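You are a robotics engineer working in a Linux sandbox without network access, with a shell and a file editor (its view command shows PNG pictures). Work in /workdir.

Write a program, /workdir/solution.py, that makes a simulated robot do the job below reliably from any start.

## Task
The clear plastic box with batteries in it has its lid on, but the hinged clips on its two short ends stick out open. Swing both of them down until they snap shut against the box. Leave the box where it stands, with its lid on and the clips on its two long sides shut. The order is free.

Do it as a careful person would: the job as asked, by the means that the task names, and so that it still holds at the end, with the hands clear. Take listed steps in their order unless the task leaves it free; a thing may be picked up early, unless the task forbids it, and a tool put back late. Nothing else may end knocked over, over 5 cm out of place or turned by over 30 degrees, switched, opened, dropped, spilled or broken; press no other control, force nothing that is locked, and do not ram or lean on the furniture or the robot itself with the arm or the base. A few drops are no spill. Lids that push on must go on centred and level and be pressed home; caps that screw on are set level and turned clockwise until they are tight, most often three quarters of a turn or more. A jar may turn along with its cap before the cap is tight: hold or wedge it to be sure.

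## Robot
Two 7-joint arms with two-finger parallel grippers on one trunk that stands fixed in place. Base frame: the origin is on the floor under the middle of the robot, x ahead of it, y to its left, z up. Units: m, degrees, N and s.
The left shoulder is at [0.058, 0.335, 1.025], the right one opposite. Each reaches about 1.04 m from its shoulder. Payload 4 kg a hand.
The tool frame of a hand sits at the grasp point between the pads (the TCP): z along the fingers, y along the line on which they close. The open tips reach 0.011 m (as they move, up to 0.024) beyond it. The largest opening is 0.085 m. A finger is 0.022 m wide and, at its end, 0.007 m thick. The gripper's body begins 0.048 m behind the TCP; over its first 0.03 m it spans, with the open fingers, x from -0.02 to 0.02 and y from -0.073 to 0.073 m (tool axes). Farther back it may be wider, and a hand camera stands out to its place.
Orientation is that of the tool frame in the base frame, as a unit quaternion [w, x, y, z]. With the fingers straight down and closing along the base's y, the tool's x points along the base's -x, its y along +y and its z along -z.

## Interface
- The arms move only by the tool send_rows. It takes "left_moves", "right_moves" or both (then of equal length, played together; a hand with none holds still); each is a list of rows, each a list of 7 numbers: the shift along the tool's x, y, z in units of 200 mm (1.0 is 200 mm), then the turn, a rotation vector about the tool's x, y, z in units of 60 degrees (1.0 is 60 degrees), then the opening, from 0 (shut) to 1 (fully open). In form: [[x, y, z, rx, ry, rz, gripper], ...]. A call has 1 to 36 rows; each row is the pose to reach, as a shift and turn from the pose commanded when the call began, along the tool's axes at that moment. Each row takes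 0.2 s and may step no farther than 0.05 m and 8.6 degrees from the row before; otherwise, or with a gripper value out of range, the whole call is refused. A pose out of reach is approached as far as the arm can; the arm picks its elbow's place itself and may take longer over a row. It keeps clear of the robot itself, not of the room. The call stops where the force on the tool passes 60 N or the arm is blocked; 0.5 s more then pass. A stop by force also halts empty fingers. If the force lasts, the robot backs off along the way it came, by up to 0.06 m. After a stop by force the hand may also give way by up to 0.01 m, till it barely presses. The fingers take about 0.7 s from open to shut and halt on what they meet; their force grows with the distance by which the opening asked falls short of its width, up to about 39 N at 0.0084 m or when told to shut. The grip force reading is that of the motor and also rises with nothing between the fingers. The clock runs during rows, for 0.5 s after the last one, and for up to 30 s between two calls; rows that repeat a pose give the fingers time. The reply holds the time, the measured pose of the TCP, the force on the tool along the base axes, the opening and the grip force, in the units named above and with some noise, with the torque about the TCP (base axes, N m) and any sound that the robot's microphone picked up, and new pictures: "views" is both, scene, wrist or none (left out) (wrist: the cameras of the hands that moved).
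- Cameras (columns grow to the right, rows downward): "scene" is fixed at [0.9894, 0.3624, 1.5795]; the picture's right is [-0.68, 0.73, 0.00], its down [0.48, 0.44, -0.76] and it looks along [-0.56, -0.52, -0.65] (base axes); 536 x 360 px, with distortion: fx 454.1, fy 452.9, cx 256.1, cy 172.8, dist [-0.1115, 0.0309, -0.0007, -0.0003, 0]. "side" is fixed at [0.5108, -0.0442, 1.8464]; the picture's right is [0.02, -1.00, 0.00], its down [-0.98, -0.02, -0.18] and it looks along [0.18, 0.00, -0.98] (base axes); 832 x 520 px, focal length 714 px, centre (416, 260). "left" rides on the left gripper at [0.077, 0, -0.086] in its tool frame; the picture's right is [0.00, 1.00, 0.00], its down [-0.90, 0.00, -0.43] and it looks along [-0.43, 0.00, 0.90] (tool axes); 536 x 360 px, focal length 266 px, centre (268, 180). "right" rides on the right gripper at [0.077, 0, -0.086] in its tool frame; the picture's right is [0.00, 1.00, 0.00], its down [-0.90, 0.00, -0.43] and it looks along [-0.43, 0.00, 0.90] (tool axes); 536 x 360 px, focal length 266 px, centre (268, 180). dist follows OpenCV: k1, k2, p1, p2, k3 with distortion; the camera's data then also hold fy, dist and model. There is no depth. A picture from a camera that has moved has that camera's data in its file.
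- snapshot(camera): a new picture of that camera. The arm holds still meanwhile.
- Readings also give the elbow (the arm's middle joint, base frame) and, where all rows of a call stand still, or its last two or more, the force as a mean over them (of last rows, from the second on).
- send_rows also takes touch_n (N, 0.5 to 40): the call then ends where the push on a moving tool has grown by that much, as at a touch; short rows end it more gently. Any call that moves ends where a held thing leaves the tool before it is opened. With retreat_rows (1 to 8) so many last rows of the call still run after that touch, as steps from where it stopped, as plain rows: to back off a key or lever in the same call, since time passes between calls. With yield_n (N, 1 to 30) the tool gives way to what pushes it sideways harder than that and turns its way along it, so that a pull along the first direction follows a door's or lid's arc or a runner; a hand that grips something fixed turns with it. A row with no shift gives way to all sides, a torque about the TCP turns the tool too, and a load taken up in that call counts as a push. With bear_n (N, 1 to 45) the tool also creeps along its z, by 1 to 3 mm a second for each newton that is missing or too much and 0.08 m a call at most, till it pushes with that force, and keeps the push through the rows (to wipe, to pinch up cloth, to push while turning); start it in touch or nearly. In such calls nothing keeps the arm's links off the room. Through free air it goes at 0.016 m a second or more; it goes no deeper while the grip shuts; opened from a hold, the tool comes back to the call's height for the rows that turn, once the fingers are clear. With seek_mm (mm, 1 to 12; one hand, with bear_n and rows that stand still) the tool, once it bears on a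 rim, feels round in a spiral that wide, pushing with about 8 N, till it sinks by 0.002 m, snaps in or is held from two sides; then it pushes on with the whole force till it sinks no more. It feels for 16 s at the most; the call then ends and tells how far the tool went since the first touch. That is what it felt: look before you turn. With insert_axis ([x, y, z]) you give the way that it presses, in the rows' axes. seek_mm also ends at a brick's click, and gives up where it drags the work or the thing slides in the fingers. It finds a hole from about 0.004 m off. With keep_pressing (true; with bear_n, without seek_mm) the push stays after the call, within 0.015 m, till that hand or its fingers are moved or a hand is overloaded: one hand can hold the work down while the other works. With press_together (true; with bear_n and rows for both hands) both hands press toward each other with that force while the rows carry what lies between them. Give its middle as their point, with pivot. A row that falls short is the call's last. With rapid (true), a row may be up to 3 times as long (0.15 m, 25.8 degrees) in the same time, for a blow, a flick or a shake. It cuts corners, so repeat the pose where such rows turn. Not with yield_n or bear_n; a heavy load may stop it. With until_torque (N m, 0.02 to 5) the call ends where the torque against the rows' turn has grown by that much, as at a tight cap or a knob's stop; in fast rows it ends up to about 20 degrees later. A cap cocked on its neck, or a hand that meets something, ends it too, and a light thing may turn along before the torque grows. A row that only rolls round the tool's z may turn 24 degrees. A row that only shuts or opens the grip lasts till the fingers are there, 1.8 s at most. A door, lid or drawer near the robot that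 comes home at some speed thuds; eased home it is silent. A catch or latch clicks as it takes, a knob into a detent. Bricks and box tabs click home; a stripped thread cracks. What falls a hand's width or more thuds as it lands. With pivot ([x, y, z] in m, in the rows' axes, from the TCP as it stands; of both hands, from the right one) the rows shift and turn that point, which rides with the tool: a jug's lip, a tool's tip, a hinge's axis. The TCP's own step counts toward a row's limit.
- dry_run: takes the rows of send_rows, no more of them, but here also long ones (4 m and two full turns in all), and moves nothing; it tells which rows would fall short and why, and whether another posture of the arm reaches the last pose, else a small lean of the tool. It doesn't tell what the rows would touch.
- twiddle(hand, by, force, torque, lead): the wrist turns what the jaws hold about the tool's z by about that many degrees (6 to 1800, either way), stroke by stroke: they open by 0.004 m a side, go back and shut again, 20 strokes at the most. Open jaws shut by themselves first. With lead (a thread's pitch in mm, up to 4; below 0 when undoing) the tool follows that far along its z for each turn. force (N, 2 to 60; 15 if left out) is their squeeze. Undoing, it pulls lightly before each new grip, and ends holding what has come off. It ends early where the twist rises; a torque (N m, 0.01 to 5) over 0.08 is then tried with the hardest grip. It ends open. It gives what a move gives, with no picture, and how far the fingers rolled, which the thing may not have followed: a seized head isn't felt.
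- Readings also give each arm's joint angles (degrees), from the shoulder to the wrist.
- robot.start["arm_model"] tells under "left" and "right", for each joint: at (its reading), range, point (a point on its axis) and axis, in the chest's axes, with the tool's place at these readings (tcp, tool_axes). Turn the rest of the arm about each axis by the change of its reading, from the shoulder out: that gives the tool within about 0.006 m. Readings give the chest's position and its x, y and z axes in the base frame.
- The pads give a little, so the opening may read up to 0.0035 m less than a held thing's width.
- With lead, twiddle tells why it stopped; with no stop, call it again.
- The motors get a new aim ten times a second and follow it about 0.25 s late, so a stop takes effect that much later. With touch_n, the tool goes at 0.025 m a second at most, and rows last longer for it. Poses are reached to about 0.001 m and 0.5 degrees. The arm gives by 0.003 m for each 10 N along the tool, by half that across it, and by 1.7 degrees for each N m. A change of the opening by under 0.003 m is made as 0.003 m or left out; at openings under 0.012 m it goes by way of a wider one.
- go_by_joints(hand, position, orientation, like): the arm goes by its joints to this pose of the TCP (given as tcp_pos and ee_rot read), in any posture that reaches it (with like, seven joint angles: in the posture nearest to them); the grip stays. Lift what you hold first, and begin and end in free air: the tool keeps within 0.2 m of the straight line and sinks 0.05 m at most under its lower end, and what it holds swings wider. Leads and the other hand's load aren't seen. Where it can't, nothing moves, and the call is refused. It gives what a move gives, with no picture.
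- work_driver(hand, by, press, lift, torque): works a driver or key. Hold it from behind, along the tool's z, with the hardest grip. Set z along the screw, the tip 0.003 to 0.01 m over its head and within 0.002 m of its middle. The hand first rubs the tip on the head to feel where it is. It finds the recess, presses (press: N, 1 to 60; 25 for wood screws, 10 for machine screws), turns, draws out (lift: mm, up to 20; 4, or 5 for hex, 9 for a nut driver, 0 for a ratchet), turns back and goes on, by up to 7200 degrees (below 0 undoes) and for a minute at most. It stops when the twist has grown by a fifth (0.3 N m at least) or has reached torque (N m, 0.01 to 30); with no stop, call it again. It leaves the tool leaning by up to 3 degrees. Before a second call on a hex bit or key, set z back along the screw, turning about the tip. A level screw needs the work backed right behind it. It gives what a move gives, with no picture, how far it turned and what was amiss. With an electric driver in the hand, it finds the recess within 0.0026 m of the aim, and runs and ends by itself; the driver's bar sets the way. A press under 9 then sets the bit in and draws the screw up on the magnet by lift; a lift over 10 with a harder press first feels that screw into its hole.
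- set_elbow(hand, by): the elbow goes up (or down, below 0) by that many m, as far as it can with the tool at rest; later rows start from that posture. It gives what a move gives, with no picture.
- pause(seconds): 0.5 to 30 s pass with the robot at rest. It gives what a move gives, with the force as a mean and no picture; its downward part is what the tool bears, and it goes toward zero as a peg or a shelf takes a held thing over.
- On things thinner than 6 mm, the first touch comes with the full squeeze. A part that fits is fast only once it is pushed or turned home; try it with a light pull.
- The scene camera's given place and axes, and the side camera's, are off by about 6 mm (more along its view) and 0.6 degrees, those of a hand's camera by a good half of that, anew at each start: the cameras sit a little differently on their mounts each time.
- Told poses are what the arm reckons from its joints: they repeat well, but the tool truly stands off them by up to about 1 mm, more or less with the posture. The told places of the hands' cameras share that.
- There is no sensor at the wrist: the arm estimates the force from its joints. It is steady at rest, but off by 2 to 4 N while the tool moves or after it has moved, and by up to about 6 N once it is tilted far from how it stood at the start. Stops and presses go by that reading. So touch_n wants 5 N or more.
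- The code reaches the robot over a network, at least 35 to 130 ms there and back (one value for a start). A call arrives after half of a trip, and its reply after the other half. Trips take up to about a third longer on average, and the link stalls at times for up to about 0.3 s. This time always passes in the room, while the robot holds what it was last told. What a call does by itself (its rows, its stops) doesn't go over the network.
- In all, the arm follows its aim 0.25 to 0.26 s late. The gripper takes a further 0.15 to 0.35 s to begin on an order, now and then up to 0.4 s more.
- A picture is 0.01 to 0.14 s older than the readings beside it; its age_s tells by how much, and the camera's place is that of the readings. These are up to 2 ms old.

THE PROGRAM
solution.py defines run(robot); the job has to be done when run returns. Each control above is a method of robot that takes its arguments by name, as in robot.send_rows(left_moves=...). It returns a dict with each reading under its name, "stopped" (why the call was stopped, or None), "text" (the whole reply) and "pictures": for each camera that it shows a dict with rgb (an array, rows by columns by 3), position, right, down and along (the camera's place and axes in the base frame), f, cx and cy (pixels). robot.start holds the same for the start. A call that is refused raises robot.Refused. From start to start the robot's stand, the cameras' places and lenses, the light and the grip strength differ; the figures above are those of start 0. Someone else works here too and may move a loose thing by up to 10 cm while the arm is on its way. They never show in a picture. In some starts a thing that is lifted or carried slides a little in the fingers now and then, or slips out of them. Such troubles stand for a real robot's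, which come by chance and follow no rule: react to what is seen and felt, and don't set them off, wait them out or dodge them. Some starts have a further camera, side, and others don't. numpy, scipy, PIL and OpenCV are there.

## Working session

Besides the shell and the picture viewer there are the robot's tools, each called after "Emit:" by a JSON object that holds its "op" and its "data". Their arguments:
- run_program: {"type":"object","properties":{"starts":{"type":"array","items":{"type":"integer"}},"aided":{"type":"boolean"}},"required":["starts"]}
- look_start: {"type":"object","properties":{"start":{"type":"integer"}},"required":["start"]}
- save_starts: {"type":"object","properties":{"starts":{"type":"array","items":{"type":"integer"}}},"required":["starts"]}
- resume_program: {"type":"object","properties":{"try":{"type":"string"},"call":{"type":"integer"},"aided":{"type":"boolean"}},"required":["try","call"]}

Start 0 reads:
time: 0.0
left_tcp_pos: [0.422, 0.1822, 1.0998]
left_ee_rot: [0.0, 0.0, 1.0, 0.0]
left_wrist_force: [0.0, 0.0, 0.0]
left_moment: [0.0, 0.0, 0.0]
left_grip_width: 0.0851
left_finger_force: 0.1
left_joint angles: [-19.2, 18.3, -57.4, 83.4, 15.4, 86.6, 142.3]
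left_elbow: [0.1781, 0.3801, 1.426]
right_tcp_pos: [0.3384, -0.1659, 1.1977]
right_ee_rot: [0.0, 0.001, 1.0, 0.0]
right_wrist_force: [0.0, 0.0, 0.0]
right_moment: [0.0, 0.0, 0.0]
right_grip_width: 0.0851
right_finger_force: 0.0
right_joint angles: [31.3, 2.0, 1.0, 76.7, 0.0, 101.3, 149.7]
right_elbow: [0.075, -0.3268, 1.445]
chest position: [0.0, 0.0, 1.0248]
chest axes: [[1.0, -0.0002, 0.0], [0.0002, 1.0, 0.0], [0.0, 0.0, 1.0]]
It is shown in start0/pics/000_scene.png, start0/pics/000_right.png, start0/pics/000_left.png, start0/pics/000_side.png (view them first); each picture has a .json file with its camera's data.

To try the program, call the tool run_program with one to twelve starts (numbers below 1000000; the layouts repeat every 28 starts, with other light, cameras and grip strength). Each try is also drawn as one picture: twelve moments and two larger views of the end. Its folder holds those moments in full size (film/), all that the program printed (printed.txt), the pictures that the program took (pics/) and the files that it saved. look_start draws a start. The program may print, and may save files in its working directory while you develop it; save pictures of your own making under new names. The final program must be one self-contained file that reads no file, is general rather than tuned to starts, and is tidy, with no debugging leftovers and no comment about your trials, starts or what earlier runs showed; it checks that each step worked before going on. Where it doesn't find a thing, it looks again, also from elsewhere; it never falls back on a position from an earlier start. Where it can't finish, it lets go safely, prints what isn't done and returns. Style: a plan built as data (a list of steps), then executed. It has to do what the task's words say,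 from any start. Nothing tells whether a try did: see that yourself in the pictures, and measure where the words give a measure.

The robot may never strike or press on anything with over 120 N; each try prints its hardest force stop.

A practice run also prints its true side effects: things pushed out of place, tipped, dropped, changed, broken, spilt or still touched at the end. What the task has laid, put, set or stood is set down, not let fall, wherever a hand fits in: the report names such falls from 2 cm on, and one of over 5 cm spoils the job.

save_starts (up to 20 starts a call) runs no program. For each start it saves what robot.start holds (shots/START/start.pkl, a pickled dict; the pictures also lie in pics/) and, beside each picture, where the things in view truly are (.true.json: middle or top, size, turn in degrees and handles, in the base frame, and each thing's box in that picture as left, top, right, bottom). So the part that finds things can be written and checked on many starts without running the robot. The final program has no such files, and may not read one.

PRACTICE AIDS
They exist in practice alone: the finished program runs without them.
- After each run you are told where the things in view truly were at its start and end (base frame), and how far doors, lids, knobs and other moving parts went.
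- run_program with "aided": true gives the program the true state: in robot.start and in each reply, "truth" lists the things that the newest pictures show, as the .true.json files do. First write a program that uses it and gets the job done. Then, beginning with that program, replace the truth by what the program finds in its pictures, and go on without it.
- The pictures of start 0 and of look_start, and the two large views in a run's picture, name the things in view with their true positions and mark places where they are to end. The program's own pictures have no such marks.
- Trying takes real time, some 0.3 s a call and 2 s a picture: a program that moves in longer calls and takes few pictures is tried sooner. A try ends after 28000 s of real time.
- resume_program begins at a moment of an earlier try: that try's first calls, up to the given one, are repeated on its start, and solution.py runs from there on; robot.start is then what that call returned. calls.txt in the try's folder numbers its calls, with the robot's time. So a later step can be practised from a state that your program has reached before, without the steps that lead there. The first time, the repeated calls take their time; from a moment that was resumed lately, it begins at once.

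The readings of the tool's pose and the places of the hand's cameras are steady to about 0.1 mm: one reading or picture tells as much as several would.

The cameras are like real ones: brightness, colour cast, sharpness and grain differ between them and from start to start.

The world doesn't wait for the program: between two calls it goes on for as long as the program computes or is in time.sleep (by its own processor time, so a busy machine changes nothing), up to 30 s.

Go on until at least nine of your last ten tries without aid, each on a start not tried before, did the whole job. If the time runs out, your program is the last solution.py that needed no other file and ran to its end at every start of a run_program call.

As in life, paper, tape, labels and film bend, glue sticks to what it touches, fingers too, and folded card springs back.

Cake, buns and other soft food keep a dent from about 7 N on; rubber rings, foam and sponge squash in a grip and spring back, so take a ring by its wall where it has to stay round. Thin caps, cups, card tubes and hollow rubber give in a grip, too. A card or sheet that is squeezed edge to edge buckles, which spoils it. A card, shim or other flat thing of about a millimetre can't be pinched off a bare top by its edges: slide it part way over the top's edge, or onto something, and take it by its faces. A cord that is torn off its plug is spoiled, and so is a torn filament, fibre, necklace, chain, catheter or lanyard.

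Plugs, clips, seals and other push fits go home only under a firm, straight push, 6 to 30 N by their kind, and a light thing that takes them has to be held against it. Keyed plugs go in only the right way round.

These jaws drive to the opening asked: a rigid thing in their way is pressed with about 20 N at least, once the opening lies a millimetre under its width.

```bash
cd /workdir; ls -laR . | head -60; cat start0/pics/*.json; nproc; python3 -V
```

```text
.:
total 16
drwxr-xr-x  4 agent agent 4096 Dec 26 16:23 .
drwxr-xr-x 22 root  root  4096 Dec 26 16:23 ..
drwxr-xr-x  2 agent agent 4096 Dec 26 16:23 pics
drwxr-xr-x  3 agent agent 4096 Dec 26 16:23 start0

./pics:
total 8
drwxr-xr-x 2 agent agent 4096 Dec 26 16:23 .
drwxr-xr-x 4 agent agent 4096 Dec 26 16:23 ..

./start0:
total 12
drwxr-xr-x 3 agent agent 4096 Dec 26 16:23 .
drwxr-xr-x 4 agent agent 4096 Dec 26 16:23 ..
drwxr-xr-x 2 agent agent 4096 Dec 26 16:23 pics

./start0/pics:
total 1464
drwxr-xr-x 2 agent agent   4096 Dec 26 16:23 .
drwxr-xr-x 3 agent agent   4096 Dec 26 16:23 ..
-rw-r--r-- 1 agent agent    193 Jan  1  1970 000_left.json
-rw-r--r-- 1 agent agent 235689 Jan  1  1970 000_left.png
-rw-r--r-- 1 agent agent    197 Jan  1  1970 000_right.json
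-rw-r--r-- 1 agent agent 324677 Jan  1  1970 000_right.png
-rw-r--r-- 1 agent agent    278 Jan  1  1970 000_scene.json
-rw-r--r-- 1 agent agent 306623 Jan  1  1970 000_scene.png
-rw-r--r-- 1 agent agent    197 Jan  1  1970 000_side.json
-rw-r--r-- 1 agent agent 601211 Jan  1  1970 000_side.png
{"position": [0.3457, 0.1836, 1.1868], "right": [-0.0003, 1.0, -0.0011], "down": [0.9029, 0.0008, 0.43], "along": [0.43, -0.0008, -0.9029], "f": 265.7, "cx": 268.0, "cy": 180.0, "age_s": 0.073}{"position": [0.2611, -0.166, 1.2829], "right": [0.0008, 1.0, -0.0011], "down": [0.9029, -0.0003, 0.4299], "along": [0.4299, -0.0013, -0.9029], "f": 265.7, "cx": 268.0, "cy": 180.0, "age_s": 0.092}{"position": [0.9894, 0.3624, 1.5795], "right": [-0.6784, 0.7347, 0.0], "down": [0.4776, 0.4411, -0.7598], "along": [-0.5582, -0.5155, -0.6502], "f": 454.1, "cx": 256.1, "cy": 172.8, "fy": 452.9, "dist": [-0.1115, 0.0309, -0.0007, -0.0003, 0], "model": "radial", "age_s": 0.096}{"position": [0.5108, -0.0442, 1.8464], "right": [0.0168, -0.9999, 0.0], "down": [-0.9837, -0.0165, -0.1789], "along": [0.1788, 0.003, -0.9839], "f": 714.3, "cx": 416.0, "cy": 260.0, "age_s": 0.07}2
Python 3.13.15
```

View /workdir/start0/pics/000_scene.png

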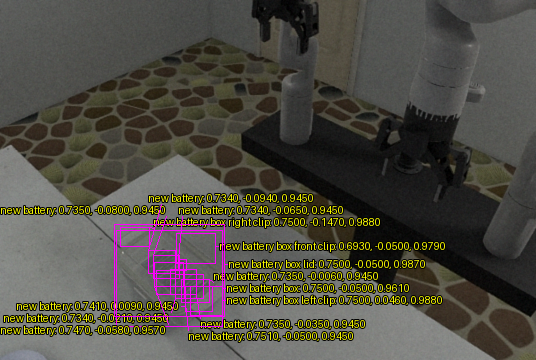

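View /workdir/start0/pics/000_right.png

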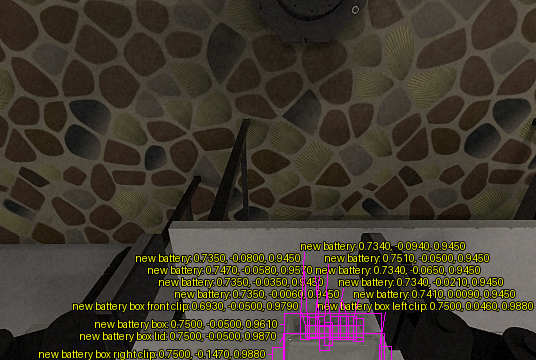

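View /workdir/start0/pics/000_left.png

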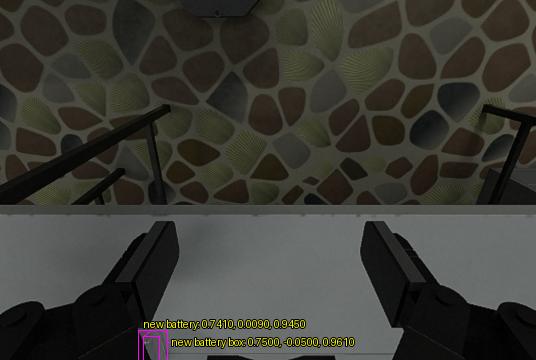

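View /workdir/start0/pics/000_side.png

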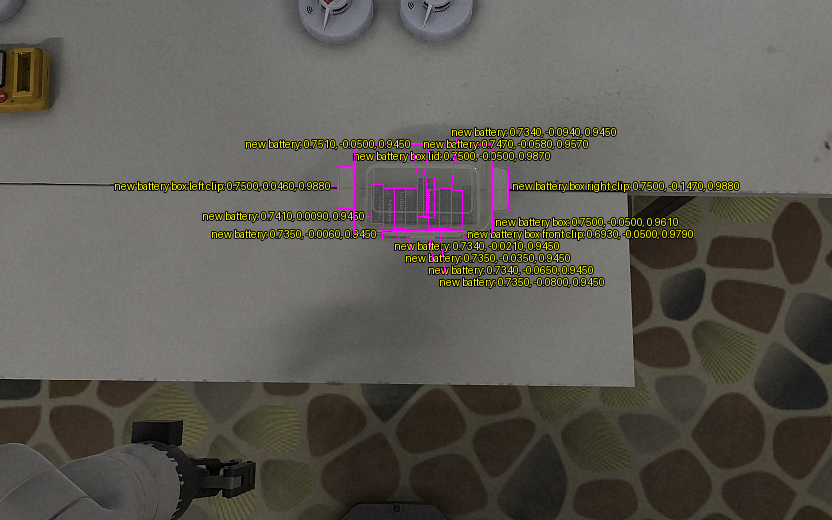

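Emit:
{"op": "save_starts", "data": {"starts": [0,1,2,3,4,5,6,7,8,9,10,11,12,13,14,15,16,17,18,19]}}

```text
shots/0: start.pkl, pics/000_scene.true.json, pics/000_right.true.json, pics/000_left.true.json, pics/000_side.true.json
shots/1: start.pkl, pics/000_scene.true.json, pics/000_right.true.json, pics/000_left.true.json, pics/000_side.true.json
shots/2: start.pkl, pics/000_scene.true.json, pics/000_right.true.json, pics/000_left.true.json, pics/000_side.true.json
shots/3: start.pkl, pics/000_scene.true.json, pics/000_right.true.json, pics/000_left.true.json, pics/000_side.true.json
shots/4: start.pkl, pics/000_scene.true.json, pics/000_right.true.json, pics/000_left.true.json, pics/000_side.true.json
shots/5: start.pkl, pics/000_scene.true.json, pics/000_right.true.json, pics/000_left.true.json, pics/000_side.true.json
shots/6: start.pkl, pics/000_scene.true.json, pics/000_right.true.json, pics/000_left.true.json, pics/000_side.true.json
shots/7: start.pkl, pics/000_scene.true.json, pics/000_right.true.json, pics/000_left.true.json, pics/000_side.true.json
shots/8: start.pkl, pics/000_scene.true.json, pics/000_right.true.json, pics/000_left.true.json, pics/000_side.true.json
shots/9: start.pkl, pics/000_scene.true.json, pics/000_right.true.json, pics/000_left.true.json, pics/000_side.true.json
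shots/10: start.pkl, pics/000_scene.true.json, pics/000_right.true.json, pics/000_left.true.json, pics/000_side.true.json
shots/11: start.pkl, pics/000_scene.true.json, pics/000_right.true.json, pics/000_left.true.json, pics/000_side.true.json
shots/12: start.pkl, pics/000_scene.true.json, pics/000_right.true.json, pics/000_left.true.json, pics/000_side.true.json
shots/13: start.pkl, pics/000_scene.true.json, pics/000_right.true.json, pics/000_left.true.json, pics/000_side.true.json
shots/14: start.pkl, pics/000_scene.true.json, pics/000_right.true.json, pics/000_left.true.json, pics/000_side.true.json
shots/15: start.pkl, pics/000_scene.true.json, pics/000_right.true.json, pics/000_left.true.json, pics/000_side.true.json
shots/16: start.pkl, pics/000_scene.true.json, pics/000_right.true.json, pics/000_left.true.json, pics/000_side.true.json
shots/17: start.pkl, pics/000_scene.true.json, pics/000_right.true.json, pics/000_left.true.json, pics/000_side.true.json
shots/18: start.pkl, pics/000_scene.true.json, pics/000_right.true.json, pics/000_left.true.json, pics/000_side.true.json
shots/19: start.pkl, pics/000_scene.true.json, pics/000_right.true.json, pics/000_left.true.json, pics/000_side.true.json
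```

Emit:
{"op": "save_starts", "data": {"starts": [20,21,22,23,24,25,26,27,28,29,30,31,32,33,34,35,36,37,38,39]}}

```text
shots/20: start.pkl, pics/000_scene.true.json, pics/000_right.true.json, pics/000_left.true.json, pics/000_side.true.json
shots/21: start.pkl, pics/000_scene.true.json, pics/000_right.true.json, pics/000_left.true.json, pics/000_side.true.json
shots/22: start.pkl, pics/000_scene.true.json, pics/000_right.true.json, pics/000_left.true.json, pics/000_side.true.json
shots/23: start.pkl, pics/000_scene.true.json, pics/000_right.true.json, pics/000_left.true.json, pics/000_side.true.json
shots/24: start.pkl, pics/000_scene.true.json, pics/000_right.true.json, pics/000_left.true.json, pics/000_side.true.json
shots/25: start.pkl, pics/000_scene.true.json, pics/000_right.true.json, pics/000_left.true.json, pics/000_side.true.json
shots/26: start.pkl, pics/000_scene.true.json, pics/000_right.true.json, pics/000_left.true.json, pics/000_side.true.json
shots/27: start.pkl, pics/000_scene.true.json, pics/000_right.true.json, pics/000_left.true.json, pics/000_side.true.json
shots/28: start.pkl, pics/000_scene.true.json, pics/000_right.true.json, pics/000_left.true.json, pics/000_side.true.json
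shots/29: start.pkl, pics/000_scene.true.json, pics/000_right.true.json, pics/000_left.true.json, pics/000_side.true.json
shots/30: start.pkl, pics/000_scene.true.json, pics/000_right.true.json, pics/000_left.true.json, pics/000_side.true.json
shots/31: start.pkl, pics/000_scene.true.json, pics/000_right.true.json, pics/000_left.true.json, pics/000_side.true.json
shots/32: start.pkl, pics/000_scene.true.json, pics/000_right.true.json, pics/000_left.true.json, pics/000_side.true.json
shots/33: start.pkl, pics/000_scene.true.json, pics/000_right.true.json, pics/000_left.true.json, pics/000_side.true.json
shots/34: start.pkl, pics/000_scene.true.json, pics/000_right.true.json, pics/000_left.true.json, pics/000_side.true.json
shots/35: start.pkl, pics/000_scene.true.json, pics/000_right.true.json, pics/000_left.true.json, pics/000_side.true.json
shots/36: start.pkl, pics/000_scene.true.json, pics/000_right.true.json, pics/000_left.true.json, pics/000_side.true.json
shots/37: start.pkl, pics/000_scene.true.json, pics/000_right.true.json, pics/000_left.true.json, pics/000_side.true.json
shots/38: start.pkl, pics/000_scene.true.json, pics/000_right.true.json, pics/000_left.true.json, pics/000_side.true.json
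shots/39: start.pkl, pics/000_scene.true.json, pics/000_right.true.json, pics/000_left.true.json, pics/000_side.true.json
```

```bash
cd /workdir; ls shots/0 shots/0/pics; cat shots/0/pics/000_side.true.json; python3 -c "
import pickle
d=pickle.load(open('shots/0/start.pkl','rb'))
for k,v in d.items():
    if k=='pictures':
        for c,p in v.items(): print(c,{a:(b if a!='rgb' else b.shape) for a,b in p.items()})
    else: print(k,repr(v))
"
```

```text
shots/0:
pics
start.pkl

shots/0/pics:
000_left.json
000_left.png
000_left.true.json
000_right.json
000_right.png
000_right.true.json
000_scene.json
000_scene.png
000_scene.true.json
000_side.json
000_side.png
000_side.true.json
{"time_s": 0.0, "things": [{"name": "new battery box left clip", "centre": [0.75, 0.046, 0.988], "handles": [[0.75, 0.055, 0.988]], "moves": "turns", "axis": [1.0, 0.0, 0.0], "pivot": [0.75, 0.036, 0.989], "now": 80.0, "shut_open": [0.0, 95.0], "box": [337, 166, 354, 208]}, {"name": "new battery box right clip", "centre": [0.75, -0.147, 0.988], "handles": [[0.75, -0.155, 0.988]], "moves": "turns", "axis": [-1.0, 0.0, 0.0], "pivot": [0.75, -0.137, 0.989], "now": 80.0, "shut_open": [0.0, 95.0], "box": [492, 167, 508, 211]}, {"name": "new battery box front clip", "centre": [0.693, -0.05, 0.979], "handles": [[0.691, -0.05, 0.971]], "moves": "turns", "axis": [0.0, 1.0, 0.0], "pivot": [0.693, -0.05, 0.989], "now": -0.0, "shut_open": [0.0, 95.0], "box": [382, 230, 463, 239]}, {"name": "new battery", "centre": [0.741, 0.009, 0.945], "size": [0.05, 0.014, 0.014], "yaw": 0.0, "tilt": 90, "foot_top_z": [0.937, 0.952], "box": [371, 184, 383, 223]}, {"name": "new battery", "centre": [0.735, -0.006, 0.945], "size": [0.05, 0.014, 0.014], "yaw": 0.0, "tilt": 68, "foot_top_z": [0.935, 0.954], "box": [383, 188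, 394, 227]}, {"name": "new battery", "centre": [0.734, -0.021, 0.945], "size": [0.05, 0.014, 0.014], "yaw": 180.0, "tilt": 158, "foot_top_z": [0.935, 0.954], "box": [394, 188, 405, 228]}, {"name": "new battery", "centre": [0.735, -0.035, 0.945], "size": [0.05, 0.014, 0.014], "yaw": 0.0, "tilt": 135, "foot_top_z": [0.935, 0.954], "box": [405, 188, 417, 227]}, {"name": "new battery box lid", "centre": [0.75, -0.05, 0.987], "size": [0.171, 0.111, 0.008], "yaw": -90.0, "tilt": 0, "foot_top_z": [0.983, 0.991], "box": [353, 144, 492, 233]}, {"name": "new battery", "centre": [0.734, -0.065, 0.945], "size": [0.05, 0.014, 0.014], "yaw": 0.0, "tilt": 89, "foot_top_z": [0.937, 0.952], "box": [428, 189, 439, 228]}, {"name": "new battery box", "centre": [0.75, -0.05, 0.961], "size": [0.169, 0.109, 0.052], "yaw": -90.0, "tilt": 0, "foot_top_z": [0.935, 0.987], "box": [354, 147, 491, 233]}, {"name": "new battery", "centre": [0.747, -0.058, 0.957], "size": [0.05, 0.014, 0.014], "yaw": 0.0, "tilt": 45, "foot_top_z": [0.947, 0.967], "box": [423, 177, 434, 217]}, {"name": "new battery", "centre": [0.751, -0.05, 0.945], "size": [0.05, 0.014, 0.014], "yaw": 0.0, "tilt": 22, "foot_top_z": [0.935, 0.954], "box": [417, 177, 426, 216]}, {"name": "new battery", "centre": [0.735, -0.08, 0.945], "size": [0.05, 0.014, 0.014], "yaw": 180.0, "tilt": 112, "foot_top_z": [0.935, 0.954], "box": [439, 188, 451, 228]}, {"name": "new battery", "centre": [0.734, -0.094, 0.945], "size": [0.05, 0.014, 0.014], "yaw": 0.0, "tilt": 45, "foot_top_z": [0.935, 0.954], "box": [451, 190, 462, 227]}]}stopped None
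text 'time: 0.0\nleft_tcp_pos: [0.422, 0.1822, 1.0998]\nleft_ee_rot: [0.0, 0.0, 1.0, 0.0]\nleft_wrist_force: [0.0, 0.0, 0.0]\nleft_moment: [0.0, 0.0, 0.0]\nleft_grip_width: 0.0851\nleft_finger_force: 0.1\nleft_joint angles: [-19.2, 18.3, -57.4, 83.4, 15.4, 86.6, 142.3]\nleft_elbow: [0.1781, 0.3801, 1.426]\nright_tcp_pos: [0.3384, -0.1659, 1.1977]\nright_ee_rot: [0.0, 0.001, 1.0, 0.0]\nright_wrist_force: [0.0, 0.0, 0.0]\nright_moment: [0.0, 0.0, 0.0]\nright_grip_width: 0.0851\nright_finger_force: 0.0\nright_joint angles: [31.3, 2.0, 1.0, 76.7, 0.0, 101.3, 149.7]\nright_elbow: [0.075, -0.3268, 1.445]\nchest position: [0.0, 0.0, 1.0248]\nchest axes: [[1.0, -0.0002, 0.0], [0.0002, 1.0, 0.0], [0.0, 0.0, 1.0]]'
time 0.0
left_tcp_pos [0.422, 0.1822, 1.0998]
left_ee_rot [0.0, 0.0, 1.0, 0.0]
left_wrist_force [0.0, 0.0, 0.0]
left_moment [0.0, 0.0, 0.0]
left_grip_width 0.0851
left_finger_force 0.1
left_joint angles [-19.2, 18.3, -57.4, 83.4, 15.4, 86.6, 142.3]
left_elbow [0.1781, 0.3801, 1.426]
right_tcp_pos [0.3384, -0.1659, 1.1977]
right_ee_rot [0.0, 0.001, 1.0, 0.0]
right_wrist_force [0.0, 0.0, 0.0]
right_moment [0.0, 0.0, 0.0]
right_grip_width 0.0851
right_finger_force 0.0
right_joint angles [31.3, 2.0, 1.0, 76.7, 0.0, 101.3, 149.7]
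right_elbow [0.075, -0.3268, 1.445]
chest position [0.0, 0.0, 1.0248]
chest axes [[1.0, -0.0002, 0.0], [0.0002, 1.0, 0.0], [0.0, 0.0, 1.0]]
scene {'position': array([0.9894, 0.3624, 1.5795]), 'right': array([-0.6784,  0.7347,  0.    ]), 'down': array([ 0.4776,  0.4411, -0.7598]), 'along': array([-0.5582, -0.5155, -0.6502]), 'f': 454.1, 'cx': 256.1, 'cy': 172.8, 'fy': 452.9, 'dist': array([-0.1115,  0.0309, -0.0007, -0.0003,  0.    ]), 'model': 'radial', 'age_s': 0.096, 'rgb': (360, 536, 3)}
right {'position': array([ 0.2611, -0.166 ,  1.2829]), 'right': array([ 8.0e-04,  1.0e+00, -1.1e-03]), 'down': array([ 9.029e-01, -3.000e-04,  4.299e-01]), 'along': array([ 0.4299, -0.0013, -0.9029]), 'f': 265.7, 'cx': 268.0, 'cy': 180.0, 'age_s': 0.092, 'rgb': (360, 536, 3)}
left {'position': array([0.3457, 0.1836, 1.1868]), 'right': array([-3.0e-04,  1.0e+00, -1.1e-03]), 'down': array([9.029e-01, 8.000e-04, 4.300e-01]), 'along': array([ 4.300e-01, -8.000e-04, -9.029e-01]), 'f': 265.7, 'cx': 268.0, 'cy': 180.0, 'age_s': 0.073, 'rgb': (360, 536, 3)}
side {'position': array([ 0.5108, -0.0442,  1.8464]), 'right': array([ 0.0168, -0.9999,  0.    ]), 'down': array([-0.9837, -0.0165, -0.1789]), 'along': array([ 0.1788,  0.003 , -0.9839]), 'f': 714.3, 'cx': 416.0, 'cy': 260.0, 'age_s': 0.07, 'rgb': (520, 832, 3)}
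arm_model {'left': {'at': [-19.18, 18.34, -57.35, 83.35, 15.43, 86.6, 142.3], 'range': [[-175.0, 175.0], [-126.0, 126.0], [-175.0, 175.0], [2.0, 145.0], [-175.0, 175.0], [-117.0, 117.0], [-175.0, 175.0]], 'point': [[0.06, 0.33, -0.1284], [0.0582, 0.3351, 0.0], [0.1187, 0.3628, 0.1997], [0.1775, 0.3797, 0.4011], [0.3384, 0.2474, 0.3905], [0.4219, 0.1826, 0.3843], [0.422, 0.1825, 0.2168]], 'axis': [[0.0, 0.0, -1.0], [-0.3285, 0.9445, 0.0], [0.2973, 0.1034, 0.9492], [0.5777, 0.7721, -0.265], [0.7895, -0.6109, -0.0587], [0.612, 0.7909, 0.0006], [0.0008, 0.0002, -1.0]], 'slides': [False, False, False, False, False, False, False], 'tcp': [0.4221, 0.1825, 0.0748], 'tool_axes': [[-1.0, 0.0005, -0.0008], [0.0005, 1.0, 0.0002], [0.0008, 0.0002, -1.0]]}, 'right': {'at': [31.28, 1.99, 1.03, 76.67, -0.03, 101.31, 149.65], 'range': [[-175.0, 175.0], [-126.0, 126.0], [-175.0, 175.0], [2.0, 145.0], [-175.0, 175.0], [-117.0, 117.0], [-175.0, 175.0]], 'point': [[0.06, -0.33, -0.1284], [0.0628, -0.3346, 0.0], [0.0723, -0.3362, 0.2103], [0.0754, -0.3269, 0.4205], [0.2487, -0.2185, 0.4615], [0.3383, -0.166, 0.4823], [0.3383, -0.1658, 0.3148]], 'axis': [[0.0, 0.0, 1.0], [-0.5193, 0.8546, 0.0], [-0.0297, -0.018, -0.9994], [-0.5038, 0.8638, -0.0006], [-0.8469, -0.4941, -0.1966], [-0.5039, 0.8638, -0.0002], [-0.0005, -0.0001, 1.0]], 'slides': [False, False, False, False, False, False, False], 'tcp': [0.3384, -0.1658, 0.1728], 'tool_axes': [[-1.0, 0.0016, -0.0005], [0.0016, 1.0, 0.0001], [0.0005, 0.0001, -1.0]]}}
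```

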